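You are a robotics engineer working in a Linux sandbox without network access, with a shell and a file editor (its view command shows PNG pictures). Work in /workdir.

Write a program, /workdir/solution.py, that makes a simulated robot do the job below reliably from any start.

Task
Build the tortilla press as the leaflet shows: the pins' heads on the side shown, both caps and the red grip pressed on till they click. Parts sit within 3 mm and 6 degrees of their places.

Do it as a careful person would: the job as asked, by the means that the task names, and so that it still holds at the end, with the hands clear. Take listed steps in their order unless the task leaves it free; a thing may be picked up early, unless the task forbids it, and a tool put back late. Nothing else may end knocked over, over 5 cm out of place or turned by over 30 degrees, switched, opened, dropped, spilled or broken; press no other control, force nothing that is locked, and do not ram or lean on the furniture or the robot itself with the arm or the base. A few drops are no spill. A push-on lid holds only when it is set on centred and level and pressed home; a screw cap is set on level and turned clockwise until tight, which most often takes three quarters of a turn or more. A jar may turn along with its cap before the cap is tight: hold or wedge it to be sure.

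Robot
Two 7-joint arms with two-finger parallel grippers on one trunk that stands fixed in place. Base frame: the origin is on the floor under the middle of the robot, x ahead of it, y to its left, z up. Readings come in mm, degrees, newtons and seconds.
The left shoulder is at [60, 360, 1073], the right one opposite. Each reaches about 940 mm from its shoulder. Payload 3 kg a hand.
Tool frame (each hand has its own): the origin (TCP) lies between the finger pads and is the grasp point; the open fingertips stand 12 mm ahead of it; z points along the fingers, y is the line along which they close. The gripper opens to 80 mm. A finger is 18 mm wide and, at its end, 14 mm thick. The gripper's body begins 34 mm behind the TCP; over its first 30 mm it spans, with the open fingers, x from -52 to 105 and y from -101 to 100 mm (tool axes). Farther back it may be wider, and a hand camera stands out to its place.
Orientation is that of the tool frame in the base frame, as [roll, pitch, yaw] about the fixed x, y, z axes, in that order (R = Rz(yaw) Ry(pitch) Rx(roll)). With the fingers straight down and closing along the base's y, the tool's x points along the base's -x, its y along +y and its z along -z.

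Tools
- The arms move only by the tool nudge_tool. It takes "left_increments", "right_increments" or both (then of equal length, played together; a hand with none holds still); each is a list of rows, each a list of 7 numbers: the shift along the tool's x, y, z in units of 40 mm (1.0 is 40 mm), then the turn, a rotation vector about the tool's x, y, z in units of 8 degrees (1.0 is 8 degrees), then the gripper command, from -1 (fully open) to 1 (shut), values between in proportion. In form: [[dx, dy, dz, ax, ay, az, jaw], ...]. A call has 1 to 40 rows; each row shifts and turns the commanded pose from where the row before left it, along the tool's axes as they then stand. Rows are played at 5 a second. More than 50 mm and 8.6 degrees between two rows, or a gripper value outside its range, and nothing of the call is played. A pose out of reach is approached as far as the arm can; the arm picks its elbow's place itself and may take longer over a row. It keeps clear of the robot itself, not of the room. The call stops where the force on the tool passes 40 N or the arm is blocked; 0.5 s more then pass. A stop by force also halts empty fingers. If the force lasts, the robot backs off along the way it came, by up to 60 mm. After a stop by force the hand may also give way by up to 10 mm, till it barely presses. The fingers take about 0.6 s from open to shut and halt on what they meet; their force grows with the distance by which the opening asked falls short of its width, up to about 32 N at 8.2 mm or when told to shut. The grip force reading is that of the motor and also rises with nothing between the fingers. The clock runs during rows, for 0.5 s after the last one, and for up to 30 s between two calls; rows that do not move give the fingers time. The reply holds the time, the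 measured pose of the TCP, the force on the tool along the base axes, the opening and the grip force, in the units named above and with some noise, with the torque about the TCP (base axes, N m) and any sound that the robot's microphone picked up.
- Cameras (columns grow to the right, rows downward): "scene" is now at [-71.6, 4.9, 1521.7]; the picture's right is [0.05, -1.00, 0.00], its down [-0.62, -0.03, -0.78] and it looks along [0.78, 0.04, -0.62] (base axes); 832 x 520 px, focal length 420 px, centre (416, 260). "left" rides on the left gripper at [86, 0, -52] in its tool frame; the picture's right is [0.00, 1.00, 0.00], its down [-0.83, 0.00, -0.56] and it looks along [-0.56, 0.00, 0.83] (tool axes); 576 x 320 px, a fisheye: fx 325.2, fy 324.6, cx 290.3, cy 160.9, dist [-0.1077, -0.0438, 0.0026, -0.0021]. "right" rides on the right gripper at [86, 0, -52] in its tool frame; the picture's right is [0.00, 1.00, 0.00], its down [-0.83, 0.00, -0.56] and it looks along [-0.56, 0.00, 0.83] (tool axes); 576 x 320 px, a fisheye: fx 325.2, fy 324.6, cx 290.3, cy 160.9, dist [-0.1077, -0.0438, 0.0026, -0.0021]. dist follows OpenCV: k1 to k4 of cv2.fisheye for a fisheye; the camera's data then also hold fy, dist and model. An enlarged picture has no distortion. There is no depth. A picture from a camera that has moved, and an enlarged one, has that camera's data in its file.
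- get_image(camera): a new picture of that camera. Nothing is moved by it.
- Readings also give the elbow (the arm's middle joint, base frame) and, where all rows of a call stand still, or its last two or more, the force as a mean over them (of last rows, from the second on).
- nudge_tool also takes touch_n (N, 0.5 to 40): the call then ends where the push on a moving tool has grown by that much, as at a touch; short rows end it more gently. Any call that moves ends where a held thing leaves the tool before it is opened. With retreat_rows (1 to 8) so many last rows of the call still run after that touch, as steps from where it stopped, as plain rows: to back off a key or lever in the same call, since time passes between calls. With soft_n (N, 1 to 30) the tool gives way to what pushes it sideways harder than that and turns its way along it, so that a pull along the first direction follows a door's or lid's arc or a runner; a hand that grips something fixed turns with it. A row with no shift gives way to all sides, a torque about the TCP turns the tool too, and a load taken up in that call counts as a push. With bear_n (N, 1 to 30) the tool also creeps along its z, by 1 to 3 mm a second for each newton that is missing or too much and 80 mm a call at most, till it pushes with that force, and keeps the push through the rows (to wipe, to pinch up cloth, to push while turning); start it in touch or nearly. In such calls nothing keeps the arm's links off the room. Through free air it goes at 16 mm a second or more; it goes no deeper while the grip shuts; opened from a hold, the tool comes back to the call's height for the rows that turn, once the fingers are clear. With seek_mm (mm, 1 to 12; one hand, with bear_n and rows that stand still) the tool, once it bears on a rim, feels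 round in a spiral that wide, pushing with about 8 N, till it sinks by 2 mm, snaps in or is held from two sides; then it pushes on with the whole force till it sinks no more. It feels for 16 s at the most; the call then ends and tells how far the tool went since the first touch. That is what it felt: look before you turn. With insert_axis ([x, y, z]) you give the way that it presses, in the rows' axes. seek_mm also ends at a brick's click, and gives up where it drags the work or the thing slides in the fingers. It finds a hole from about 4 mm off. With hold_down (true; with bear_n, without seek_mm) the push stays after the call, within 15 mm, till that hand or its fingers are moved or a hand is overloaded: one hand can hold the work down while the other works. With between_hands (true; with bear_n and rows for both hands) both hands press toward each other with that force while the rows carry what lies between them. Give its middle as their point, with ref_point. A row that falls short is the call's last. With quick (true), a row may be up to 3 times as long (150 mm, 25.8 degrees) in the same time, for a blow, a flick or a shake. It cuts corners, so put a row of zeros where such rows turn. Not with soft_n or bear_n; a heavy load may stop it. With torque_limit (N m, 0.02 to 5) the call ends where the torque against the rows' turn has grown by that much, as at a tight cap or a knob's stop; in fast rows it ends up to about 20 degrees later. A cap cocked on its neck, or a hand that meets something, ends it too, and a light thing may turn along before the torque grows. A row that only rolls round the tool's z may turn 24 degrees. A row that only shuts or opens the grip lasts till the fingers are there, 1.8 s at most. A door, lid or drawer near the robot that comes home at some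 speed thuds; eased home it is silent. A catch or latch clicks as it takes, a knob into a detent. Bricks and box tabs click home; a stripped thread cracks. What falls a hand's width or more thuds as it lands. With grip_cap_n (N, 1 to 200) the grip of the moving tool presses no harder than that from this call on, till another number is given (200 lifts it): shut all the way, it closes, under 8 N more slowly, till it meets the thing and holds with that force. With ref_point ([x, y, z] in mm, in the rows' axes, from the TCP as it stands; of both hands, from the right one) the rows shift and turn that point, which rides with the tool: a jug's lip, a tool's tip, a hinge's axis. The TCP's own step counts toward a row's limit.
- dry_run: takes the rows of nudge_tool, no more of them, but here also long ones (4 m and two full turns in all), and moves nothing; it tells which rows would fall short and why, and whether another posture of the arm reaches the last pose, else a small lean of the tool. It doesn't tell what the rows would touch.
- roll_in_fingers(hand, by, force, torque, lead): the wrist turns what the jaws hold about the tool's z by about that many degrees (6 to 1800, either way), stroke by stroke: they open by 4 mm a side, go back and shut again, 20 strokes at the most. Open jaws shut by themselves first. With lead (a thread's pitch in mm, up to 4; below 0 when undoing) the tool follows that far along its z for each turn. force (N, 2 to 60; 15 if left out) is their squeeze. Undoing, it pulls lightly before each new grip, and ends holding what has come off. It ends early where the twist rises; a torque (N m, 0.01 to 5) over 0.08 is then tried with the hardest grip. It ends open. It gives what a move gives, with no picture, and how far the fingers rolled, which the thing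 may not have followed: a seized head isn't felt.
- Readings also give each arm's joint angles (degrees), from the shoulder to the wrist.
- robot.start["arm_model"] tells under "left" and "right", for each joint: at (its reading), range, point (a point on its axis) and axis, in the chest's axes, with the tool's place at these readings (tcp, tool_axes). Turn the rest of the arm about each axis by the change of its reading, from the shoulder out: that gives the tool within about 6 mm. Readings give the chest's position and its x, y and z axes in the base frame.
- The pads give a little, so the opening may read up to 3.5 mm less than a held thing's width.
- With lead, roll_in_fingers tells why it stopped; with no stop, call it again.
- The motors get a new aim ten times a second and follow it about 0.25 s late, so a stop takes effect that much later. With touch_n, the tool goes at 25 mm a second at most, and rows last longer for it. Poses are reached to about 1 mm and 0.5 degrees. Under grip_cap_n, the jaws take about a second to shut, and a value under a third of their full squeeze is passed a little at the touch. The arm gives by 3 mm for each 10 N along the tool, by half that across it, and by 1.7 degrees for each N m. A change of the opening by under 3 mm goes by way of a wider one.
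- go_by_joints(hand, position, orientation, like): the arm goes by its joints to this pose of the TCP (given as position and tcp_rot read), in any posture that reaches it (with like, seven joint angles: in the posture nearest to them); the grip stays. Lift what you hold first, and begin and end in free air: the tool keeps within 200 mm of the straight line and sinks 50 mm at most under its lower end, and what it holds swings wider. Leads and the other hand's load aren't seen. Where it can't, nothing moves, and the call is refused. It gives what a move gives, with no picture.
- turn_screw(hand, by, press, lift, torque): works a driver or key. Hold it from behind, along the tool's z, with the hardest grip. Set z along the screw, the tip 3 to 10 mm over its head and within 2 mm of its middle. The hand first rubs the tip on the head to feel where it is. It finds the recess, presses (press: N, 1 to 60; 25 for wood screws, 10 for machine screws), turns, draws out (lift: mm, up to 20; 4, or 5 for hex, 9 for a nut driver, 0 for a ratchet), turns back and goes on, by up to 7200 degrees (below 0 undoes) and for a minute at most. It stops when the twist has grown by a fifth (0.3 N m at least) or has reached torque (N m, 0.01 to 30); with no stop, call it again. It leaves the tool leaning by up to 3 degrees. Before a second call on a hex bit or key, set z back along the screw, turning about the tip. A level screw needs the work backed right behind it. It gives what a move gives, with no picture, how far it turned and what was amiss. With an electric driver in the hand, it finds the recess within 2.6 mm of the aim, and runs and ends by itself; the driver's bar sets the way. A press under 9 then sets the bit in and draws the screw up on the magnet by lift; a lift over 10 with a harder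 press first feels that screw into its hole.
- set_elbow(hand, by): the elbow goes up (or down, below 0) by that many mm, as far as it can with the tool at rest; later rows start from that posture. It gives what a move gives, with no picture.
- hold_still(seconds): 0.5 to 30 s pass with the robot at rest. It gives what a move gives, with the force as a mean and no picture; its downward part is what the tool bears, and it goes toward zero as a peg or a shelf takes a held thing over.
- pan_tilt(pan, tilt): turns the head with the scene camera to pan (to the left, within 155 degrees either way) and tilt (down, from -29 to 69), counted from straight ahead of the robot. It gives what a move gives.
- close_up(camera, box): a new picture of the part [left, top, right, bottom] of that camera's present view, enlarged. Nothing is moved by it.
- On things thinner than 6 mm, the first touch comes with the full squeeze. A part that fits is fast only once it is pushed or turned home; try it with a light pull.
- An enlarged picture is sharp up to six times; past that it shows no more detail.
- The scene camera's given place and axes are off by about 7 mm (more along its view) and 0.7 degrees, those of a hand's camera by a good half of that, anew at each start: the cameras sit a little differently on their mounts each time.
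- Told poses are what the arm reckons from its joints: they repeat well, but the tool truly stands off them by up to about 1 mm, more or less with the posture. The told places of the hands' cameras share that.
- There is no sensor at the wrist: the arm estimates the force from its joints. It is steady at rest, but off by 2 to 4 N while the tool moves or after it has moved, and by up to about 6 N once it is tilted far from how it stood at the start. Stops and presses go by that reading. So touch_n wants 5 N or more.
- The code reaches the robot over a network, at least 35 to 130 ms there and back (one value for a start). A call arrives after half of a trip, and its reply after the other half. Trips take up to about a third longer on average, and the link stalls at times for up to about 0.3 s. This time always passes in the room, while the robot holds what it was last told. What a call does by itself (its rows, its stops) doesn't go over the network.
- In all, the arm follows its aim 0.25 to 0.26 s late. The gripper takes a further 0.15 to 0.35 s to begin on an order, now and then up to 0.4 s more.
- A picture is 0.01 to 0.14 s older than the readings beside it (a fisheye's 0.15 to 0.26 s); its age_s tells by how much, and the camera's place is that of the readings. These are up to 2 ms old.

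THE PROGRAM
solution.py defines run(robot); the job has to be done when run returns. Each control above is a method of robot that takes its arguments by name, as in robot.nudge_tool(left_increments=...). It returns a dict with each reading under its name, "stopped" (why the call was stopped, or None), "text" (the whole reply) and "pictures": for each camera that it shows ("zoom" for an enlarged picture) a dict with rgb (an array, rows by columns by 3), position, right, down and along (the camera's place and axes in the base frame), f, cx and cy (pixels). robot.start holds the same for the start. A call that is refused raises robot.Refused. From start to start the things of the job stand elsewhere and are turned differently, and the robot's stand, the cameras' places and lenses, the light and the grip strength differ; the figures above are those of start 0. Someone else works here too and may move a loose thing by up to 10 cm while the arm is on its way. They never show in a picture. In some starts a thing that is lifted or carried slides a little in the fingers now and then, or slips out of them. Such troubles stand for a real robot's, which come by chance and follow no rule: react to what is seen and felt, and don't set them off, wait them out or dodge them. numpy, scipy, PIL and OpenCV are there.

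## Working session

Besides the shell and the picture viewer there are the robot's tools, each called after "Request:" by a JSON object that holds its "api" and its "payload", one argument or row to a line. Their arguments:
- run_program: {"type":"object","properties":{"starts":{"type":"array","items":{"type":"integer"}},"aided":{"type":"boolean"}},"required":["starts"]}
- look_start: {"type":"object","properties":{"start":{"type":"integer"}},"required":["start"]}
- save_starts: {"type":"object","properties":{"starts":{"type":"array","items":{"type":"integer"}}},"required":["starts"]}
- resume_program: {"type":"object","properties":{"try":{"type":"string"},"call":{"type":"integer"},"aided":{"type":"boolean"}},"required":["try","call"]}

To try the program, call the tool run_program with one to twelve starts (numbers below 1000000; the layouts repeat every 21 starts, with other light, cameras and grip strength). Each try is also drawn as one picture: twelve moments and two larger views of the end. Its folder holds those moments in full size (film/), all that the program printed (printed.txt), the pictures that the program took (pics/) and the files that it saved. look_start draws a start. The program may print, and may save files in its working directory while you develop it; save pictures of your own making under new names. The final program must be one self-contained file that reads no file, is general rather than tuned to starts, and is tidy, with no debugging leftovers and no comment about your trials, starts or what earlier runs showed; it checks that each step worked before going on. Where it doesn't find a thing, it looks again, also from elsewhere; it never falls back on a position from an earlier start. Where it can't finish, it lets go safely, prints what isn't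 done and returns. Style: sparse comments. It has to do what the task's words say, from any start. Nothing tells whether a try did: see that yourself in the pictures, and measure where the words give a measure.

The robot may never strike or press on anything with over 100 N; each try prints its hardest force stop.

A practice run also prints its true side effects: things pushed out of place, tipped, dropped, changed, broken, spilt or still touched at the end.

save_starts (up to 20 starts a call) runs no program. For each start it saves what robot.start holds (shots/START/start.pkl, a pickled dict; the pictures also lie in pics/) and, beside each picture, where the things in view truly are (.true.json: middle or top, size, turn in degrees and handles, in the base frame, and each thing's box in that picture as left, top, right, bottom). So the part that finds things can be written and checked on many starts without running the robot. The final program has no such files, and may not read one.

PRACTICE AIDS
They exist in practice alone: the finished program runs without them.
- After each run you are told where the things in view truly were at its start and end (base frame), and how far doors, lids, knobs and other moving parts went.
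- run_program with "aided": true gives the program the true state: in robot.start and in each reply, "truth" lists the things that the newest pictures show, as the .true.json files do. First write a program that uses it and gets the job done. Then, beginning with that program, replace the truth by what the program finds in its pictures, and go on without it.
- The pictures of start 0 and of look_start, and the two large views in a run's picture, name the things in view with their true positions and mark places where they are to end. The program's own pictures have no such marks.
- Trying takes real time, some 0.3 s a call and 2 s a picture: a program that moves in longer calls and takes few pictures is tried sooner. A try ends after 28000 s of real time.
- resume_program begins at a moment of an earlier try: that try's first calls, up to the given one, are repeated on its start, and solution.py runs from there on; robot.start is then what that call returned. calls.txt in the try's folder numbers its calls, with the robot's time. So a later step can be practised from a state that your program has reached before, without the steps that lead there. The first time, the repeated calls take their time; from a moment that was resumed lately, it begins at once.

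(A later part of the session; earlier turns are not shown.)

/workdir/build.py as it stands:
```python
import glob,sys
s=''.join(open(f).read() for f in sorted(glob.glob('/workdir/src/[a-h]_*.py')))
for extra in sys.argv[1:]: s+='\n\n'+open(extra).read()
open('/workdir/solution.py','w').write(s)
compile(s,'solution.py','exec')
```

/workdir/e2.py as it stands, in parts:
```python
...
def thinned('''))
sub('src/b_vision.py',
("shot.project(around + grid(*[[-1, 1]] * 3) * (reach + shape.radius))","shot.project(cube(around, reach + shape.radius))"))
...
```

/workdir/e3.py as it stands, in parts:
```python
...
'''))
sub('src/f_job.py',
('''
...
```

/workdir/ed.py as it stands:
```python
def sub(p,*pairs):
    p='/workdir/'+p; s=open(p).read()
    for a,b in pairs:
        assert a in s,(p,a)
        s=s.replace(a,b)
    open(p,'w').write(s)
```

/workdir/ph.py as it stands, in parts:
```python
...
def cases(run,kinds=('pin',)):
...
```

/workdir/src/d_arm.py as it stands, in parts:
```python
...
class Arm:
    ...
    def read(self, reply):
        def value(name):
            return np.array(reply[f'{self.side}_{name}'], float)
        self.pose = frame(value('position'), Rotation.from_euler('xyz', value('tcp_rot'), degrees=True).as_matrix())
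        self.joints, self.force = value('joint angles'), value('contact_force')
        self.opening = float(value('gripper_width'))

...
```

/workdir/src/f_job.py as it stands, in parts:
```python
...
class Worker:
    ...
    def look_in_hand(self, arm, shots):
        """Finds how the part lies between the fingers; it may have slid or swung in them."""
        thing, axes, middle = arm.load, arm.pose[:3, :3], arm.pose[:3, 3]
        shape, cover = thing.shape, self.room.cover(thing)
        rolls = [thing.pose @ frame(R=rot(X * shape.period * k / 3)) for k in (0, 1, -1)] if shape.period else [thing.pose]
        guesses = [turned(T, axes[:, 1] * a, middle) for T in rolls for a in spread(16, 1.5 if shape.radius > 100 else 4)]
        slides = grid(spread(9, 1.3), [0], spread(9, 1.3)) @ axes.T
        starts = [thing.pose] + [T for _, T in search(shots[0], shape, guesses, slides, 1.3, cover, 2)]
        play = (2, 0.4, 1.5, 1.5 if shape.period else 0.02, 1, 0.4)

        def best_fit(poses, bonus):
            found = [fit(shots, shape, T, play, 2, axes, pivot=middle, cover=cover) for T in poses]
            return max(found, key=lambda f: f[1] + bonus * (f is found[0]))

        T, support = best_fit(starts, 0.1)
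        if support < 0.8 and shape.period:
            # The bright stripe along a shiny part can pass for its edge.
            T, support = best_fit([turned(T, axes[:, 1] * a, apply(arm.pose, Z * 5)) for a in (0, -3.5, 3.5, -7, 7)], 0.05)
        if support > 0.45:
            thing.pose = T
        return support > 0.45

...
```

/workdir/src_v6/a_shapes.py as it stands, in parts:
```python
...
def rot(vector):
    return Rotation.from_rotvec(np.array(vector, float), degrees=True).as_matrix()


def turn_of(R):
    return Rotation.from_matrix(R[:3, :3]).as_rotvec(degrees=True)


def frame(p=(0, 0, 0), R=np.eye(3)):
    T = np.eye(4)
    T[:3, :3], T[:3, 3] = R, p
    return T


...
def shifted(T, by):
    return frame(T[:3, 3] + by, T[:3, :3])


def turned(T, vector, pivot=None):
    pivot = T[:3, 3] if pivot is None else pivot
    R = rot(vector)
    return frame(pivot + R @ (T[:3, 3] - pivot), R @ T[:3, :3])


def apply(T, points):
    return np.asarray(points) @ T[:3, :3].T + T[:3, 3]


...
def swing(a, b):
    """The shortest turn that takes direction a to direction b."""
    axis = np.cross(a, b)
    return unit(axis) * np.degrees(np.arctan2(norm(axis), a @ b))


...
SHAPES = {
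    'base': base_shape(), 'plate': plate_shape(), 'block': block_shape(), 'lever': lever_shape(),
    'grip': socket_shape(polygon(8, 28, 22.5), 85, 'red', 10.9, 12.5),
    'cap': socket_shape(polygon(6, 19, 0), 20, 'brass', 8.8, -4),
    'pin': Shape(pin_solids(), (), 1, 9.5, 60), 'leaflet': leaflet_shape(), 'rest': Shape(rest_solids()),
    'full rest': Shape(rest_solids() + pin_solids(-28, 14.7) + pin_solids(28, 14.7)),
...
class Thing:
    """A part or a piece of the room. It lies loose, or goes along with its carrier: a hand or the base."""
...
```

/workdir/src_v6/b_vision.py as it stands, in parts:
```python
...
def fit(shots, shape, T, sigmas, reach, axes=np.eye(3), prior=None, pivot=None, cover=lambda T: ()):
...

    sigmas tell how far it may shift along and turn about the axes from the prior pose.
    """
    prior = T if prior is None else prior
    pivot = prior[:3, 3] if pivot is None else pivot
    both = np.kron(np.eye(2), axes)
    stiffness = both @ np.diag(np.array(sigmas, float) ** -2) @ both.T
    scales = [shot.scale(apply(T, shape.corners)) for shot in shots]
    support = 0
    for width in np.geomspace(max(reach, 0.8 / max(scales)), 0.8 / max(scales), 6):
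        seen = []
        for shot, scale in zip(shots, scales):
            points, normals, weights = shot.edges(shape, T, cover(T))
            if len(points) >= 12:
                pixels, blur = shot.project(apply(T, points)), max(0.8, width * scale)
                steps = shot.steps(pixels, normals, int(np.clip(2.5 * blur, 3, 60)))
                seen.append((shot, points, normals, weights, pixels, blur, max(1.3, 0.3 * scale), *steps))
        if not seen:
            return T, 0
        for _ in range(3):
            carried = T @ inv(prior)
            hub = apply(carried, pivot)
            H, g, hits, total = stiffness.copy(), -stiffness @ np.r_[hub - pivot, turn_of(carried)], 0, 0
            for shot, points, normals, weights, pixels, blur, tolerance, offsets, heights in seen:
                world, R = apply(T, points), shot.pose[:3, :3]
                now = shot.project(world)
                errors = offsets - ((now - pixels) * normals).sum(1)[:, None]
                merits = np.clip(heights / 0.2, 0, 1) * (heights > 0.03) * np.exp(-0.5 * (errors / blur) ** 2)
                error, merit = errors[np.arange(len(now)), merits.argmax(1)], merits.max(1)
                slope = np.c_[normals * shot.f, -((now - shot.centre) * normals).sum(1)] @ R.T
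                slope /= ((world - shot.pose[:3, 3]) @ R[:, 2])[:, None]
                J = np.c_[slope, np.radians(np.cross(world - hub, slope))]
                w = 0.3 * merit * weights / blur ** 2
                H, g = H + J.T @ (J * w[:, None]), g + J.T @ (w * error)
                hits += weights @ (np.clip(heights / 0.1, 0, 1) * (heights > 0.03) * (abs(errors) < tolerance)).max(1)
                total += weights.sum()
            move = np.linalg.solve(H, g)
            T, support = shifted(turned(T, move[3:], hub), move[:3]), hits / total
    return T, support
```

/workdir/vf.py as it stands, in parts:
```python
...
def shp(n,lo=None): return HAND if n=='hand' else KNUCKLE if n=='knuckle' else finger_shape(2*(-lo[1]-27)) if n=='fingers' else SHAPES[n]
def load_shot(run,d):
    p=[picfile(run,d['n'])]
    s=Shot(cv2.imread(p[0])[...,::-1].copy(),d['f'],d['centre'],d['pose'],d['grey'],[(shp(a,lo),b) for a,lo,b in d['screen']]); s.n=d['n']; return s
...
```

```bash
cd /workdir && cp -r src src_v7 && python3 - <<'EOF'
from ed import sub
sub('src/b_vision.py',
("""            H, g, hits, total = stiffness.copy(), -stiffness @ np.r_[hub - pivot, turn_of(carried)], 0, 0
""","""            H, g, shares = stiffness.copy(), -stiffness @ np.r_[hub - pivot, turn_of(carried)], []
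"""),
("""                hits += weights @ (np.clip(heights / 0.1, 0, 1) * (heights > 0.03) * (abs(errors) < tolerance)).max(1)
                total += weights.sum()
""","""                hits = (np.clip(heights / 0.1, 0, 1) * (heights > 0.03) * (abs(errors) < tolerance)).max(1)
                shares.append((np.average(hits, weights=weights), min(weights.sum(), 60)))
"""),
("move[:3]), hits / total","move[:3]), np.average(*np.array(shares).T[:1], weights=np.array(shares)[:, 1])"))
sub('src/f_job.py',
("""        rolls = [thing.pose @ frame(R=rot(X * shape.period * k / 3)) for k in (0, 1, -1)] if shape.period else [thing.pose]
""","""        if shape.period and abs(thing.local[1, 0]) < 0.1:
            flat = turned(thing.local, swing(thing.local[:3, 0], thing.local[:3, 0] * (X + Z)), np.zeros(3))
            thing.local = shifted(flat, -Y * flat[1, 3])
        rolls = [thing.pose @ frame(R=rot(X * shape.period * k / 3)) for k in (0, 1, -1)] if shape.period else [thing.pose]
"""))
EOF
cat > ph3.py <<'EOF'
exec(open('ph.py').read().split("if __name__=='__main__'")[0])
from types import SimpleNamespace as NS
def redo(c):
    f=c['first']; shots=[load_shot(c['run'],d) for d in f['shots']]; cov=[(shp(a),b) for a,b in f['cover']]
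    arm=NS(pose=frame(f['pivot'],f['axes'])); t=Thing(f['kind']); t.carrier=arm; t.pose=f['T']; arm.load=t
    W=NS(room=NS(cover=lambda th:(lambda T:cov)))
    ok=Worker.look_in_hand(W,arm,shots)
    return ok,t.pose
kinds=sys.argv[1].split(',')
for run in sorted(sum((glob.glob(f'runs/{p}*') for p in sys.argv[2].split(',')),[])):
    out=[]
    for c in cases(run,kinds):
        try: ok,T=redo(c)
        except KeyError: continue
        sh=SHAPES[c['first']['kind']]
        a,b=norm(apply(c['old'],sh.centre)-c['true']),norm(apply(T,sh.centre)-c['true'])
        d=norm(apply(T,sh.corners[[0,-1]]*[1,0,0])-apply(c['old'],sh.corners[[0,-1]]*[1,0,0]),axis=1).max()
        out.append(f"{c['n']}{c['first']['kind'][0]}:{a:.1f}>{b:.1f}{'' if ok else '!'}" if d>0.7 or not ok else '=')
    print(run[5:],' '.join(out),flush=True)
EOF
(python3 ph3.py pin 029 > /tmp/p1.txt 2>&1 & python3 ph3.py pin 032 > /tmp/p2.txt 2>&1; wait; cat /tmp/p1.txt /tmp/p2.txt)
```

```text
029_start42 = = =
029_start44 = = =
029_start46 = 85p:1.8>2.3 220p:1.2>1.1
029_start47 = = =
029_start48 = = = =
029_start50 = = = = =
029_start51 = = = =
029_start52 = = =
029_start54 = = = = =
029_start55 =
029_start56 = = =
029_start57 = = = =
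032_start45 123p:4.2>1.4 129p:2.6>1.5 134p:8.7>1.2 138p:6.6>1.7 145p:7.5>1.6 151p:7.6>1.6 157p:7.1>2.8 163p:7.1>4.1 171p:7.7>3.3 181p:6.3>4.4 186p:6.7>3.7 196p:7.0>5.0 = 211p:5.8>1.3 223p:6.0>1.8 = =
032_start55 = = =
032_start58 = = = =
032_start60 = =
032_start61 = = = =
032_start63 = =
032_start64 = =
032_start65 = = =
032_start66 = = = =
032_start67 = = = = =
032_start68 = = =
032_start69 = = = =
```

```bash
cd /workdir && python3 - <<'EOF'
from ed import sub
sub('src/b_vision.py',
("turn_of(carried)], []\n","turn_of(carried)], []\n"),
("""                shares.append((np.average(hits, weights=weights), min(weights.sum(), 60)))
""","""                shares.append((np.average(hits, weights=weights), min(weights.sum(), 60)))
"""),
("""            T, support = shifted(turned(T, move[3:], hub), move[:3]), np.average(*np.array(shares).T[:1], weights=np.array(shares)[:, 1])
    return T, support""","""            T = shifted(turned(T, move[3:], hub), move[:3])
    found, counts = np.transpose(shares)
    return T, np.average(found, weights=counts)"""),
("    support = 0\n    for width","    for width"))
EOF
(python3 ph3.py cap,grip,block,lever,plate 029 > /tmp/p1.txt 2>&1 & python3 ph3.py cap,grip,block,lever,plate 032 > /tmp/p2.txt 2>&1; wait; cat /tmp/p1.txt /tmp/p2.txt)
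```

```text
029_start42 = = = = = = = = = =
029_start44 = = = = = = = = = = = = = = = = = = = = = = = = = = = = = = = = = = = = = = = = = = = = = = = = = = = = = = = = = = = = =
029_start46 = = = = = = 264c:1.1>2.0 = =
029_start47 = = = = = = =
029_start48 = = = = = = = = = = = = = = = = = = = = = = = = = = = = = = = = = = = = = = = = = = = =
029_start50 = 178c:1.5>1.7 = = = = =
029_start51 = = = = = = = = =
029_start52 = = = = = = = = =
029_start54 = = = = = =
029_start55 =
029_start56 = = = = = = = = = = = = =
029_start57 = = = = = = = = = = = = =
032_start45 = = = = = = = = =
032_start55 = = = = = = = = =
032_start58 = = = = = = = = 171b:3.1>1.4 = = = = 202b:3.0>1.5 = = = = = = =
032_start60 = = = = = = = = = = = = 384c:1.5>1.4 = = =
032_start61 = = = = = = = = = = = =
032_start63 = 150c:0.9>1.5 = = = = =
032_start64 = = = = = = = =
032_start65 = = = = = = = = =
032_start66 = = = = = = = = = = =
032_start67 = = = = = = = = = = = = = = = = 488c:3.9>3.3 = = =
032_start68 = = = = = =
032_start69 = = = = = = = = = = = = = = =
```

```bash
cd /workdir && python3 build.py dev.py && ls hook.py 2>/dev/null
```

```text
(no output)
```

Request:
{"api": "run_program", "payload": {
  "starts": [69,67,61,66,70,71,72,73,74,75,76,77],
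  "aided": true
}}

```text
start 69: the program ran to its end; ended at 725 s after 345 calls; force stops 0; side effects: none; picture: runs/034_start69/film.png
truly, at the start (base frame, mm): press base middle [750.0, -76.0, 970.0], turned 172.0 degrees; top plate middle [652.0, 139.0, 940.0], turned -176.0 degrees; pressure block middle [588.0, 373.0, 930.0], turned -147.0 degrees; press lever middle [709.0, -210.0, 926.0], turned -180.0 degrees; pivot pin middle [778.0, -322.0, 930.0], turned 123.0 degrees; pivot pin middle [825.0, -292.0, 930.0], turned 123.0 degrees; lever grip middle [626.0, -275.0, 929.0], turned -171.0 degrees; pin cap middle [637.0, -330.0, 924.0], turned 17.0 degrees; pin cap middle [639.0, -389.0, 924.0], turned -29.0 degrees; tortilla press leaflet middle [879.0, 260.0, 1048.0], turned -90.0 degrees; pin rest middle [809.0, -318.0, 923.0], turned -57.0 degrees
truly, at the end (base frame, mm): press base middle [640.0, 7.0, 970.0], turned 4.0 degrees; top plate middle [623.0, 6.0, 973.0], turned 3.0 degrees; pressure block middle [694.0, 10.0, 983.0], turned -176.0 degrees; press lever middle [631.0, 8.0, 1009.0], turned 8.0 degrees; pivot pin middle [746.0, 11.0, 1008.0], turned 4.0 degrees; pivot pin middle [531.0, -3.0, 977.0], turned 4.0 degrees; lever grip middle [489.0, -2.0, 1009.0], turned 32.0 degrees; pin cap middle [528.0, 43.0, 977.0], turned 4.0 degrees; pin cap middle [743.0, 57.0, 1008.0], turned 4.0 degrees
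truly, parts that move: wrap drawer slides from 0 (shut) to 357 (open) mm: 0 at the start, 0 to 0 on the way, 0 at the end; baking tool drawer slides from 0 (shut) to 357 (open) mm: 0 at the start, 0 to 0 on the way, 0 at the end

The low pin is 0.7 mm and 0.9 degrees from its place.
The low cap is 0.8 mm and 0.6 degrees from its place.
The block is 0.4 mm and 0.1 degrees from its place.
The lever is 1.5 mm and 0.1 degrees from its place.
The high pin is 0.7 mm and 0.9 degrees from its place.
The high cap is 0.3 mm and 0.2 degrees from its place.
The grip is 1.4 mm and 0.9 degrees from its place.
[344 719s] free_hands
The press is built.
.......................................................................................................................................................................................................
.......................................................................................................................................................................................................
.......................................................................................................................................................................................................
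.......................................................................................................................................................................................................
.......................................................................................................................................................................................................
.......................................................................................................................................................................................................
.......................................................................................................................................................................................................
.......................................................................................................................................................................................................
.......................................................................................................................................................................................................
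.......................................................................................................................................................................................................

[345 725s] END 8 [] pp 0.9 lp 0.4 lc 1.0 bb 0.4 ll 2.4 hp 1.1 hc 0.6 gg 1.0 cpu 47

start 67: the program ran to its end; ended at 923 s after 467 calls; force stops 0; side effects: none; picture: runs/034_start67/film.png
truly, at the start (base frame, mm): press base middle [829.0, 72.0, 970.0], turned -3.0 degrees; top plate middle [694.0, 303.0, 940.0], turned -82.0 degrees; pressure block middle [630.0, 529.0, 930.0], turned -74.0 degrees; press lever middle [770.0, -76.0, 926.0], turned 177.0 degrees; pivot pin middle [760.0, -205.0, 930.0], turned 101.0 degrees; pivot pin middle [816.0, -194.0, 930.0], turned 101.0 degrees; lever grip middle [649.0, -138.0, 929.0], turned -174.0 degrees; pin cap middle [628.0, -231.0, 924.0], turned 0.0 degrees; pin cap middle [627.0, -294.0, 924.0], turned -34.0 degrees; pin rest middle [791.0, -213.0, 923.0], turned -79.0 degrees; tortilla press leaflet middle [909.0, 425.0, 1048.0], turned -91.0 degrees
truly, at the end (base frame, mm): press base middle [766.0, 102.0, 970.0], turned -13.0 degrees; top plate middle [750.0, 104.0, 973.0], turned -13.0 degrees; pressure block middle [819.0, 87.0, 983.0], turned 167.0 degrees; press lever middle [757.0, 105.0, 1009.0], turned -7.0 degrees; pivot pin middle [869.0, 75.0, 1008.0], turned -13.0 degrees; pivot pin middle [660.0, 124.0, 977.0], turned -13.0 degrees; lever grip middle [649.0, -138.0, 929.0], turned -174.0 degrees; pin cap middle [670.0, 169.0, 977.0], turned -13.0 degrees; pin cap middle [685.0, 244.0, 924.0], turned 147.0 degrees
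truly, parts that move: wrap drawer slides from 0 (shut) to 357 (open) mm: 0 at the start, 0 to 0 on the way, 0 at the end; baking tool drawer slides from 0 (shut) to 357 (open) mm: 0 at the start, 0 to 0 on the way, 0 at the end
....................................................................................................................................................................................
.......................................................................................................................................................................................................
.......................................................................................................................................................................................................
.......................................................................................................................................................................................................
.......................................................................................................................................................................................................
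.......................................................................................................................................................................................................
.......................................................................................................................................................................................................
.......................................................................................................................................................................................................
.......................................................................................................................................................................................................
.......................................................................................................................................................................................................

[467 923s] END 6 ['366 the high cap did not click', '388 there is no way to bring the cap to its plac', '399 there is no way to bring the cap to its plac', '411 there is no way to bring the cap to its plac', '422 there is no way to bring the cap to its plac', '433 there is no way to bring the cap to its plac', '444 there is no way to bring the cap to its plac', '455 there is no way to bring the cap to its plac', '466 there is no way to bring the cap to its plac'] pp 2.5 lp 1.1 lc 0.5 bb 2.9 ll 1.6 hp 1.2 cpu 195

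start 61: the program ran to its end; ended at 735 s after 394 calls; force stops 0; side effects: none; picture: runs/034_start61/film.png
truly, at the start (base frame, mm): press base middle [768.0, 24.0, 970.0], turned 3.0 degrees; top plate middle [643.0, 291.0, 940.0], turned -89.0 degrees; pressure block middle [641.0, 529.0, 930.0], turned -176.0 degrees; press lever middle [714.0, -117.0, 926.0], turned 175.0 degrees; pivot pin middle [830.0, -299.0, 930.0], turned 98.0 degrees; pivot pin middle [885.0, -291.0, 930.0], turned 98.0 degrees; lever grip middle [707.0, -221.0, 929.0], turned 155.0 degrees; pin cap middle [542.0, -250.0, 924.0], turned 34.0 degrees; pin cap middle [619.0, -282.0, 924.0], turned -12.0 degrees; pin rest middle [860.0, -308.0, 923.0], turned -82.0 degrees; tortilla press leaflet middle [857.0, 382.0, 1048.0], turned -88.0 degrees; wrap drawer middle [685.0, -124.0, 756.0], slid to 0.0 (shut 0.0, open 357.0)
truly, at the end (base frame, mm): press base middle [642.0, 70.0, 970.0], turned -1.0 degrees; top plate middle [624.0, 71.0, 973.0], turned -1.0 degrees; pressure block middle [696.0, 70.0, 983.0], turned 179.0 degrees; press lever middle [632.0, 70.0, 1009.0], turned -5.0 degrees; pivot pin middle [533.0, 68.0, 977.0], turned -1.0 degrees; pivot pin middle [748.0, 65.0, 1008.0], turned -1.0 degrees; lever grip middle [490.0, 71.0, 1009.0], turned 13.0 degrees; pin cap middle [534.0, 115.0, 977.0], turned -1.0 degrees; pin cap middle [748.0, 112.0, 1008.0], turned 179.0 degrees
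truly, parts that move: wrap drawer slides from 0 (shut) to 357 (open) mm: 0 at the start, 0 to 0 on the way, 0 at the end; baking tool drawer slides from 0 (shut) to 357 (open) mm: 0 at the start, 0 to 0 on the way, 0 at the end
 degrees from its place.
The block is 0.9 mm and 1.0 degrees from its place.
The lever is 1.0 mm and 0.4 degrees from its place.
The high pin is 2.3 mm and 0.8 degrees from its place.
The high cap is 2.3 mm and 0.3 degrees from its place.
The grip is 1.0 mm and 1.1 degrees from its place.
[393 730s] free_hands
The press is built.
.......................................................................................................................................................................................................
.......................................................................................................................................................................................................
.......................................................................................................................................................................................................
.......................................................................................................................................................................................................
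.......................................................................................................................................................................................................
.......................................................................................................................................................................................................
.......................................................................................................................................................................................................
.......................................................................................................................................................................................................
.......................................................................................................................................................................................................
.......................................................................................................................................................................................................

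[394 735s] END 8 ['277 the cap has slipped out of the hand', '301 the cap has slipped out of the hand'] pp 0.8 lp 0.3 lc 0.7 bb 0.7 ll 0.8 hp 1.1 hc 0.5 gg 0.8 cpu 58

start 66: the program ran to its end; ended at 652 s after 323 calls; force stops 0; side effects: none; picture: runs/034_start66/film.png
truly, at the start (base frame, mm): press base middle [797.0, 83.0, 970.0], turned 2.0 degrees; top plate middle [619.0, 351.0, 940.0], turned 76.0 degrees; pressure block middle [634.0, 540.0, 930.0], turned 178.0 degrees; press lever middle [726.0, -62.0, 926.0], turned 171.0 degrees; pivot pin middle [833.0, -253.0, 930.0], turned 114.0 degrees; pivot pin middle [884.0, -231.0, 930.0], turned 114.0 degrees; lever grip middle [751.0, -163.0, 929.0], turned 175.0 degrees; pin cap middle [609.0, -130.0, 924.0], turned 4.0 degrees; pin cap middle [623.0, -309.0, 924.0], turned -26.0 degrees; pin rest middle [864.0, -254.0, 923.0], turned -66.0 degrees; tortilla press leaflet middle [846.0, 453.0, 1048.0], turned -90.0 degrees
truly, at the end (base frame, mm): press base middle [659.0, 123.0, 970.0], turned -3.0 degrees; top plate middle [641.0, 125.0, 973.0], turned -3.0 degrees; pressure block middle [712.0, 121.0, 983.0], turned -4.0 degrees; press lever middle [649.0, 124.0, 1009.0], turned -6.0 degrees; pivot pin middle [549.0, 125.0, 977.0], turned -2.0 degrees; pivot pin middle [764.0, 115.0, 1008.0], turned -3.0 degrees; lever grip middle [507.0, 130.0, 1009.0], turned -76.0 degrees; pin cap middle [551.0, 171.0, 977.0], turned -2.0 degrees; pin cap middle [766.0, 162.0, 1008.0], turned -3.0 degrees
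truly, parts that move: wrap drawer slides from 0 (shut) to 357 (open) mm: 0 at the start, 0 to 0 on the way, 0 at the end; baking tool drawer slides from 0 (shut) to 357 (open) mm: 0 at the start, 0 to 0 on the way, 0 at the end

The low pin is 0.4 mm and 1.4 degrees from its place.
The low cap is 3.3 mm and 1.5 degrees from its place.
The block is 0.6 mm and 0.7 degrees from its place.
The lever is 1.2 mm and 0.3 degrees from its place.
The high pin is 0.6 mm and 0.4 degrees from its place.
The high cap is 0.3 mm and 0.6 degrees from its place.
The grip is 0.6 mm and 0.8 degrees from its place.
[322 646s] free_hands
The press is built.
.......................................................................................................................................................................................................
.......................................................................................................................................................................................................
.......................................................................................................................................................................................................
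.......................................................................................................................................................................................................
.......................................................................................................................................................................................................
.......................................................................................................................................................................................................
.......................................................................................................................................................................................................
.......................................................................................................................................................................................................
.......................................................................................................................................................................................................
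.......................................................................................................................................................................................................

[323 652s] END 8 [] pp 1.2 lp 0.9 lc 0.8 bb 0.8 ll 1.0 hp 0.5 hc 0.1 gg 0.5 cpu 45

start 70: the program ran to its end; ended at 628 s after 324 calls; force stops 0; side effects: none; picture: runs/034_start70/film.png
truly, at the start (base frame, mm): press base middle [796.0, 15.0, 970.0], turned -1.0 degrees; top plate middle [657.0, 247.0, 940.0], turned 104.0 degrees; pressure block middle [595.0, 437.0, 930.0], turned -129.0 degrees; press lever middle [791.0, -124.0, 926.0], turned -174.0 degrees; pivot pin middle [783.0, -258.0, 930.0], turned 78.0 degrees; pivot pin middle [838.0, -269.0, 930.0], turned 78.0 degrees; lever grip middle [582.0, -146.0, 929.0], turned 180.0 degrees; pin cap middle [657.0, -294.0, 924.0], turned 26.0 degrees; pin cap middle [561.0, -354.0, 924.0], turned 10.0 degrees; pin rest middle [807.0, -277.0, 923.0], turned -102.0 degrees
truly, at the end (base frame, mm): press base middle [651.0, 64.0, 970.0], turned -1.0 degrees; top plate middle [633.0, 65.0, 973.0], turned -1.0 degrees; pressure block middle [705.0, 63.0, 983.0], turned 179.0 degrees; press lever middle [641.0, 64.0, 1009.0], turned -4.0 degrees; pivot pin middle [757.0, 58.0, 1008.0], turned -1.0 degrees; pivot pin middle [542.0, 63.0, 977.0], turned 179.0 degrees; lever grip middle [499.0, 65.0, 1009.0], turned 54.0 degrees; pin cap middle [758.0, 105.0, 1008.0], turned -1.0 degrees; pin cap middle [542.0, 109.0, 977.0], turned -1.0 degrees
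truly, parts that move: wrap drawer slides from 0 (shut) to 357 (open) mm: 0 at the start, 0 to 0 on the way, 0 at the end; baking tool drawer slides from 0 (shut) to 357 (open) mm: 0 at the start, 0 to 0 on the way, 0 at the end
m its place.
The low cap is 0.3 mm and 1.0 degrees from its place.
The block is 1.0 mm and 1.4 degrees from its place.
The lever is 0.1 mm and 0.6 degrees from its place.
The high pin is 1.0 mm and 1.1 degrees from its place.
The high cap is 0.2 mm and 0.8 degrees from its place.
The grip is 1.7 mm and 1.2 degrees from its place.
[323 623s] free_hands
The press is built.
.......................................................................................................................................................................................................
.......................................................................................................................................................................................................
.......................................................................................................................................................................................................
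.......................................................................................................................................................................................................
.......................................................................................................................................................................................................
.......................................................................................................................................................................................................
.......................................................................................................................................................................................................
.......................................................................................................................................................................................................
.......................................................................................................................................................................................................
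.......................................................................................................................................................................................................

[324 628s] END 8 ['25 the plate has slipped out of the hand'] pp 0.7 lp 0.2 lc 1.0 bb 0.2 ll 0.8 hp 1.3 hc 1.1 gg 1.9 cpu 36

start 71: the program ran to its end; ended at 709 s after 356 calls; force stops 0; side effects: none; picture: runs/034_start71/film.png
truly, at the start (base frame, mm): press base middle [766.0, 23.0, 970.0], turned 171.0 degrees; top plate middle [696.0, 296.0, 940.0], turned -99.0 degrees; pressure block middle [624.0, 499.0, 930.0], turned -60.0 degrees; press lever middle [759.0, -110.0, 926.0], turned 180.0 degrees; pivot pin middle [751.0, -293.0, 930.0], turned 58.0 degrees; pivot pin middle [798.0, -322.0, 930.0], turned 58.0 degrees; lever grip middle [784.0, -199.0, 929.0], turned 171.0 degrees; pin cap middle [608.0, -186.0, 924.0], turned 5.0 degrees; pin cap middle [675.0, -217.0, 924.0], turned -21.0 degrees; pin rest middle [767.0, -319.0, 923.0], turned -122.0 degrees; tortilla press leaflet middle [917.0, 387.0, 1048.0], turned -88.0 degrees
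truly, at the end (base frame, mm): press base middle [694.0, 94.0, 970.0], turned 7.0 degrees; top plate middle [676.0, 93.0, 973.0], turned 6.0 degrees; pressure block middle [747.0, 100.0, 983.0], turned -174.0 degrees; press lever middle [684.0, 93.0, 1009.0], turned 4.0 degrees; pivot pin middle [799.0, 103.0, 1008.0], turned 7.0 degrees; pivot pin middle [586.0, 79.0, 977.0], turned 6.0 degrees; lever grip middle [543.0, 77.0, 1009.0], turned -55.0 degrees; pin cap middle [794.0, 149.0, 1008.0], turned 6.0 degrees; pin cap middle [581.0, 125.0, 977.0], turned 6.0 degrees
truly, parts that move: wrap drawer slides from 0 (shut) to 357 (open) mm: 0 at the start, 0 to 0 on the way, 0 at the end; baking tool drawer slides from 0 (shut) to 357 (open) mm: 0 at the start, 0 to 0 on the way, 0 at the end
 its place.
The low cap is 1.1 mm and 1.8 degrees from its place.
The block is 0.5 mm and 0.5 degrees from its place.
The lever is 0.4 mm and 0.3 degrees from its place.
The high pin is 0.7 mm and 0.9 degrees from its place.
The high cap is 2.0 mm and 0.3 degrees from its place.
The grip is 1.0 mm and 1.9 degrees from its place.
[355 703s] free_hands
The press is built.
.......................................................................................................................................................................................................
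.......................................................................................................................................................................................................
.......................................................................................................................................................................................................
.......................................................................................................................................................................................................
.......................................................................................................................................................................................................
.......................................................................................................................................................................................................
.......................................................................................................................................................................................................
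.......................................................................................................................................................................................................
.......................................................................................................................................................................................................
.......................................................................................................................................................................................................

[356 709s] END 8 ['166 the block has slipped out of the hand'] pp 1.0 lp 0.3 lc 0.4 bb 0.5 ll 0.8 hp 0.3 hc 0.4 gg 0.3 cpu 42

start 72: the program ran to its end; ended at 726 s after 376 calls; force stops 1, the hardest at 40 N; side effects: none; picture: runs/034_start72/film.png
truly, at the start (base frame, mm): press base middle [781.0, 39.0, 970.0], turned -175.0 degrees; top plate middle [641.0, 263.0, 940.0], turned 178.0 degrees; pressure block middle [600.0, 415.0, 930.0], turned 62.0 degrees; press lever middle [736.0, -104.0, 926.0], turned 175.0 degrees; pivot pin middle [733.0, -289.0, 930.0], turned 69.0 degrees; pivot pin middle [785.0, -310.0, 930.0], turned 69.0 degrees; lever grip middle [725.0, -195.0, 929.0], turned 156.0 degrees; pin cap middle [619.0, -220.0, 924.0], turned -1.0 degrees; pin cap middle [570.0, -316.0, 924.0], turned -30.0 degrees; pin rest middle [754.0, -312.0, 923.0], turned -111.0 degrees; tortilla press leaflet middle [877.0, 364.0, 1048.0], turned -90.0 degrees
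truly, at the end (base frame, mm): press base middle [650.0, 70.0, 970.0], turned 2.0 degrees; top plate middle [633.0, 70.0, 973.0], turned 2.0 degrees; pressure block middle [704.0, 71.0, 983.0], turned 2.0 degrees; press lever middle [640.0, 71.0, 1009.0], turned 4.0 degrees; pivot pin middle [756.0, 70.0, 1008.0], turned 2.0 degrees; pivot pin middle [542.0, 65.0, 977.0], turned 2.0 degrees; lever grip middle [498.0, 66.0, 1009.0], turned -71.0 degrees; pin cap middle [540.0, 111.0, 977.0], turned 1.0 degrees; pin cap middle [755.0, 116.0, 1008.0], turned 2.0 degrees
truly, parts that move: wrap drawer slides from 0 (shut) to 357 (open) mm: 0 at the start, 0 to 0 on the way, 0 at the end; baking tool drawer slides from 0 (shut) to 357 (open) mm: 0 at the start, 0 to 0 on the way, 0 at the end
 cap is 0.8 mm and 1.4 degrees from its place.
The block is 0.8 mm and 0.6 degrees from its place.
The lever is 0.9 mm and 0.3 degrees from its place.
The high pin is 0.5 mm and 0.8 degrees from its place.
The high cap is 0.6 mm and 0.8 degrees from its place.
The grip is 0.4 mm and 1.4 degrees from its place.
[375 721s] free_hands
The press is built.
.......................................................................................................................................................................................................
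.......................................................................................................................................................................................................
.......................................................................................................................................................................................................
.......................................................................................................................................................................................................
.......................................................................................................................................................................................................
.......................................................................................................................................................................................................
.......................................................................................................................................................................................................
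.......................................................................................................................................................................................................
.......................................................................................................................................................................................................
.......................................................................................................................................................................................................

[376 726s] END 8 ['45 the base met something', '137 the cap is not where it was'] pp 1.1 lp 1.9 lc 1.2 bb 0.8 ll 1.6 hp 0.9 hc 1.7 gg 1.0 cpu 45

start 73: the program ran to its end; ended at 758 s after 426 calls; force stops 9, the hardest at 51 N; side effects: press cap1 on the floor; picture: runs/034_start73/film.png
truly, at the start (base frame, mm): press base middle [760.0, 13.0, 970.0], turned -1.0 degrees; top plate middle [642.0, 262.0, 940.0], turned 12.0 degrees; pressure block middle [595.0, 560.0, 930.0], turned 10.0 degrees; press lever middle [738.0, -133.0, 926.0], turned 179.0 degrees; pivot pin middle [734.0, -286.0, 930.0], turned 52.0 degrees; pivot pin middle [779.0, -320.0, 930.0], turned 52.0 degrees; lever grip middle [586.0, -199.0, 929.0], turned -167.0 degrees; pin cap middle [622.0, -255.0, 924.0], turned -34.0 degrees; pin cap middle [561.0, -321.0, 924.0], turned 13.0 degrees; pin rest middle [748.0, -314.0, 923.0], turned -128.0 degrees; tortilla press leaflet middle [879.0, 360.0, 1048.0], turned -90.0 degrees
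truly, at the end (base frame, mm): press base middle [646.0, 60.0, 970.0], turned 0.0 degrees; top plate middle [630.0, 59.0, 973.0], turned -1.0 degrees; pressure block middle [595.0, 560.0, 930.0], turned 10.0 degrees; press lever middle [738.0, -133.0, 926.0], turned 179.0 degrees; pivot pin middle [735.0, -286.0, 930.0], turned -7.0 degrees; pivot pin middle [537.0, 56.0, 977.0], turned 0.0 degrees; lever grip middle [638.0, -215.0, 929.0], turned -145.0 degrees; pin cap middle [537.0, 103.0, 977.0], turned 0.0 degrees; pin cap middle [602.0, 139.0, 9.0], turned 96.0 degrees
truly, parts that move: wrap drawer slides from 0 (shut) to 357 (open) mm: 0 at the start, 0 to 0 on the way, 0 at the end; baking tool drawer slides from 0 (shut) to 357 (open) mm: 0 at the start, 0 to 0 on the way, 0 at the end; fridge door turns from 0 (shut) to 112 (open) degrees: 0 at the start, 0 to 0 on the way, 0 at the end
...........................................................................................................
.......................................................................................................................................................................................................
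.......................................................................................................................................................................................................
.......................................................................................................................................................................................................
.......................................................................................................................................................................................................
.......................................................................................................................................................................................................
.......................................................................................................................................................................................................
.......................................................................................................................................................................................................
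.......................................................................................................................................................................................................
.......................................................................................................................................................................................................

[426 758s] END 3 ['122 the cap has slipped out of the hand', '231 the low cap did not click', '305 the right hand did not get to its place (sto', '320 the right hand did not get to its place (sto', '335 the right hand did not get to its place (sto', '350 the right hand did not get to its place (sto', '365 the right hand did not get to its place (sto', '380 the right hand did not get to its place (sto', '395 the right hand did not get to its place (sto', '410 the right hand did not get to its place (sto', '425 the right hand did not get to its place (sto'] pp 2.2 lp 1.9 lc 1.5 cpu 113

start 74: the program ran to its end; ended at 758 s after 349 calls; force stops 0; side effects: none; picture: runs/034_start74/film.png
truly, at the start (base frame, mm): press base middle [698.0, 74.0, 970.0], turned 170.0 degrees; top plate middle [657.0, 393.0, 940.0], turned 76.0 degrees; pressure block middle [676.0, 585.0, 930.0], turned -136.0 degrees; press lever middle [709.0, -60.0, 926.0], turned 180.0 degrees; pivot pin middle [835.0, -153.0, 930.0], turned 116.0 degrees; pivot pin middle [885.0, -128.0, 930.0], turned 116.0 degrees; lever grip middle [706.0, -154.0, 929.0], turned -153.0 degrees; pin cap middle [754.0, -224.0, 924.0], turned 19.0 degrees; pin cap middle [657.0, -281.0, 924.0], turned 33.0 degrees; pin rest middle [866.0, -153.0, 923.0], turned -64.0 degrees
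truly, at the end (base frame, mm): press base middle [648.0, 122.0, 970.0], turned 2.0 degrees; top plate middle [630.0, 121.0, 973.0], turned 2.0 degrees; pressure block middle [702.0, 124.0, 983.0], turned -178.0 degrees; press lever middle [638.0, 122.0, 1009.0], turned 2.0 degrees; pivot pin middle [754.0, 122.0, 1008.0], turned 2.0 degrees; pivot pin middle [539.0, 114.0, 977.0], turned 3.0 degrees; lever grip middle [496.0, 116.0, 1009.0], turned 59.0 degrees; pin cap middle [537.0, 160.0, 977.0], turned 2.0 degrees; pin cap middle [752.0, 169.0, 1008.0], turned 2.0 degrees
truly, parts that move: wrap drawer slides from 0 (shut) to 357 (open) mm: 0 at the start, 0 to 0 on the way, 0 at the end; baking tool drawer slides from 0 (shut) to 357 (open) mm: 0 at the start, 0 to 0 on the way, 0 at the end

The low pin is 0.7 mm and 1.1 degrees from its place.
The low cap is 0.6 mm and 1.0 degrees from its place.
The block is 0.2 mm and 1.4 degrees from its place.
The lever is 1.2 mm and 0.0 degrees from its place.
The high pin is 0.4 mm and 0.6 degrees from its place.
The high cap is 2.5 mm and 0.9 degrees from its place.
The grip is 1.4 mm and 1.8 degrees from its place.
[348 753s] free_hands
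The press is built.
.......................................................................................................................................................................................................
.......................................................................................................................................................................................................
.......................................................................................................................................................................................................
.......................................................................................................................................................................................................
.......................................................................................................................................................................................................
.......................................................................................................................................................................................................
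.......................................................................................................................................................................................................
.......................................................................................................................................................................................................
.......................................................................................................................................................................................................
.......................................................................................................................................................................................................

[349 758s] END 8 [] pp 0.2 lp 0.2 lc 0.8 bb 0.4 ll 0.9 hp 1.7 hc 1.4 gg 0.7 cpu 61

start 75: the program ran to its end; ended at 950 s after 461 calls; force stops 0; side effects: none; picture: runs/034_start75/film.png
truly, at the start (base frame, mm): press base middle [756.0, 135.0, 970.0], turned -7.0 degrees; top plate middle [650.0, 454.0, 940.0], turned -98.0 degrees; pressure block middle [614.0, 660.0, 930.0], turned 48.0 degrees; press lever middle [740.0, -16.0, 926.0], turned 172.0 degrees; pivot pin middle [855.0, -113.0, 930.0], turned 80.0 degrees; pivot pin middle [910.0, -123.0, 930.0], turned 80.0 degrees; lever grip middle [645.0, -93.0, 929.0], turned -165.0 degrees; pin cap middle [724.0, -218.0, 924.0], turned 32.0 degrees; pin cap middle [679.0, -285.0, 924.0], turned -20.0 degrees; pin rest middle [881.0, -132.0, 923.0], turned -100.0 degrees
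truly, at the end (base frame, mm): press base middle [648.0, 172.0, 970.0], turned -1.0 degrees; top plate middle [630.0, 172.0, 973.0], turned -2.0 degrees; pressure block middle [702.0, 170.0, 983.0], turned 178.0 degrees; press lever middle [638.0, 172.0, 1009.0], turned -4.0 degrees; pivot pin middle [538.0, 171.0, 977.0], turned -2.0 degrees; pivot pin middle [753.0, 166.0, 1008.0], turned -1.0 degrees; lever grip middle [496.0, 174.0, 1009.0], turned -76.0 degrees; pin cap middle [754.0, 212.0, 1008.0], turned -1.0 degrees; pin cap middle [540.0, 217.0, 977.0], turned -2.0 degrees; fridge door middle [351.0, -719.0, 1262.0], turned to -0.0 degrees (shut 0.0, open 112.0)
truly, parts that move: fridge door turns from 0 (shut) to 112 (open) degrees: 0 at the start, 0 to 0 on the way, -0 at the end; wrap drawer slides from 0 (shut) to 357 (open) mm: 0 at the start, 0 to 0 on the way, 0 at the end; baking tool drawer slides from 0 (shut) to 357 (open) mm: 0 at the start, 0 to 0 on the way, 0 at the end
 hardest press of base, trunk or arm so far: 61 N
The press is built.
.......................................................................................................................................................................................................
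.......................................................................................................................................................................................................
.......................................................................................................................................................................................................
.......................................................................................................................................................................................................
.......................................................................................................................................................................................................
.......................................................................................................................................................................................................
.......................................................................................................................................................................................................
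.......................................................................................................................................................................................................
.......................................................................................................................................................................................................
.......................................................................................................................................................................................................

[461 950s] END 8 ['102 the cap is not where it was', '118 the right hand did not get to its place (sto', '133 the right hand did not get to its place (sto', '135 the right hand did not get to its place (sto', '148 the right hand did not get to its place (sto', '163 the right hand did not get to its place (sto', '180 the right hand did not get to its place (sto'] pp 0.4 lp 1.0 lc 1.2 bb 0.7 ll 0.8 hp 0.4 hc 1.1 gg 1.7 cpu 100

start 76: the program ran to its end; ended at 667 s after 355 calls; force stops 0; side effects: none; picture: runs/034_start76/film.png
truly, at the start (base frame, mm): press base middle [822.0, -21.0, 970.0], turned -6.0 degrees; top plate middle [765.0, 238.0, 940.0], turned -96.0 degrees; pressure block middle [740.0, 471.0, 930.0], turned -12.0 degrees; press lever middle [798.0, -172.0, 926.0], turned 177.0 degrees; pivot pin middle [783.0, -331.0, 930.0], turned 104.0 degrees; pivot pin middle [837.0, -318.0, 930.0], turned 104.0 degrees; lever grip middle [690.0, -240.0, 929.0], turned -166.0 degrees; pin cap middle [647.0, -298.0, 924.0], turned -22.0 degrees; pin cap middle [691.0, -409.0, 924.0], turned 10.0 degrees; pin rest middle [813.0,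 -338.0, 923.0], turned -76.0 degrees
truly, at the end (base frame, mm): press base middle [740.0, 6.0, 970.0], turned -5.0 degrees; top plate middle [723.0, 7.0, 973.0], turned -6.0 degrees; pressure block middle [794.0, 1.0, 983.0], turned -6.0 degrees; press lever middle [730.0, 7.0, 1009.0], turned -9.0 degrees; pivot pin middle [845.0, -7.0, 1008.0], turned -5.0 degrees; pivot pin middle [632.0, 12.0, 977.0], turned -5.0 degrees; lever grip middle [589.0, 19.0, 1009.0], turned -5.0 degrees; pin cap middle [849.0, 39.0, 1008.0], turned -5.0 degrees; pin cap middle [636.0, 58.0, 977.0], turned -5.0 degrees
truly, parts that move: wrap drawer slides from 0 (shut) to 357 (open) mm: 0 at the start, 0 to 0 on the way, 0 at the end; baking tool drawer slides from 0 (shut) to 357 (open) mm: 0 at the start, 0 to 0 on the way, 0 at the end

The low pin is 0.9 mm and 1.3 degrees from its place.
The low cap is 2.1 mm and 1.0 degrees from its place.
The block is 0.4 mm and 0.0 degrees from its place.
The lever is 1.2 mm and 0.3 degrees from its place.
The high pin is 0.9 mm and 1.2 degrees from its place.
The high cap is 1.2 mm and 0.3 degrees from its place.
The grip is 0.9 mm and 0.7 degrees from its place.
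[354 662s] free_hands
The press is built.
.......................................................................................................................................................................................................
.......................................................................................................................................................................................................
.......................................................................................................................................................................................................
.......................................................................................................................................................................................................
.......................................................................................................................................................................................................
.......................................................................................................................................................................................................
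.......................................................................................................................................................................................................
.......................................................................................................................................................................................................
.......................................................................................................................................................................................................
.......................................................................................................................................................................................................

[355 667s] END 8 [] pp 1.0 lp 1.2 lc 1.4 bb 0.5 ll 0.8 hp 0.8 hc 1.1 gg 0.9 cpu 37

start 77: the program ran to its end; ended at 642 s after 337 calls; force stops 0; side effects: none; picture: runs/034_start77/film.png
truly, at the start (base frame, mm): press base middle [775.0, 21.0, 970.0], turned 178.0 degrees; top plate middle [605.0, 257.0, 940.0], turned 99.0 degrees; pressure block middle [669.0, 453.0, 930.0], turned -158.0 degrees; press lever middle [797.0, -135.0, 926.0], turned 179.0 degrees; pivot pin middle [745.0, -284.0, 930.0], turned 52.0 degrees; pivot pin middle [789.0, -318.0, 930.0], turned 52.0 degrees; lever grip middle [572.0, -123.0, 929.0], turned -179.0 degrees; pin cap middle [637.0, -165.0, 924.0], turned 14.0 degrees; pin cap middle [631.0, -339.0, 924.0], turned 37.0 degrees; pin rest middle [758.0, -312.0, 923.0], turned -128.0 degrees; tortilla press leaflet middle [880.0, 375.0, 1048.0], turned -91.0 degrees
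truly, at the end (base frame, mm): press base middle [647.0, 54.0, 970.0], turned 3.0 degrees; top plate middle [629.0, 54.0, 973.0], turned 3.0 degrees; pressure block middle [700.0, 57.0, 983.0], turned 3.0 degrees; press lever middle [637.0, 54.0, 1009.0], turned 4.0 degrees; pivot pin middle [752.0, 56.0, 1008.0], turned 3.0 degrees; pivot pin middle [538.0, 46.0, 977.0], turned 3.0 degrees; lever grip middle [495.0, 47.0, 1009.0], turned 71.0 degrees; pin cap middle [535.0, 92.0, 977.0], turned 3.0 degrees; pin cap middle [750.0, 103.0, 1008.0], turned -177.0 degrees
truly, parts that move: wrap drawer slides from 0 (shut) to 357 (open) mm: 0 at the start, 0 to 0 on the way, 0 at the end; baking tool drawer slides from 0 (shut) to 357 (open) mm: 0 at the start, 0 to 0 on the way, 0 at the end
om its place.
The low cap is 0.6 mm and 2.1 degrees from its place.
The block is 0.5 mm and 1.5 degrees from its place.
The lever is 1.2 mm and 0.2 degrees from its place.
The high pin is 1.6 mm and 0.9 degrees from its place.
The high cap is 1.0 mm and 0.6 degrees from its place.
The grip is 0.5 mm and 1.7 degrees from its place.
[336 637s] free_hands
The press is built.
.......................................................................................................................................................................................................
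.......................................................................................................................................................................................................
.......................................................................................................................................................................................................
.......................................................................................................................................................................................................
.......................................................................................................................................................................................................
.......................................................................................................................................................................................................
.......................................................................................................................................................................................................
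.......................................................................................................................................................................................................
.......................................................................................................................................................................................................
.......................................................................................................................................................................................................

[337 642s] END 8 ['234 the cap has slipped out of the hand'] pp 0.9 lp 0.3 lc 0.9 bb 0.9 ll 0.9 hp 0.2 hc 0.4 gg 0.3 cpu 43
```

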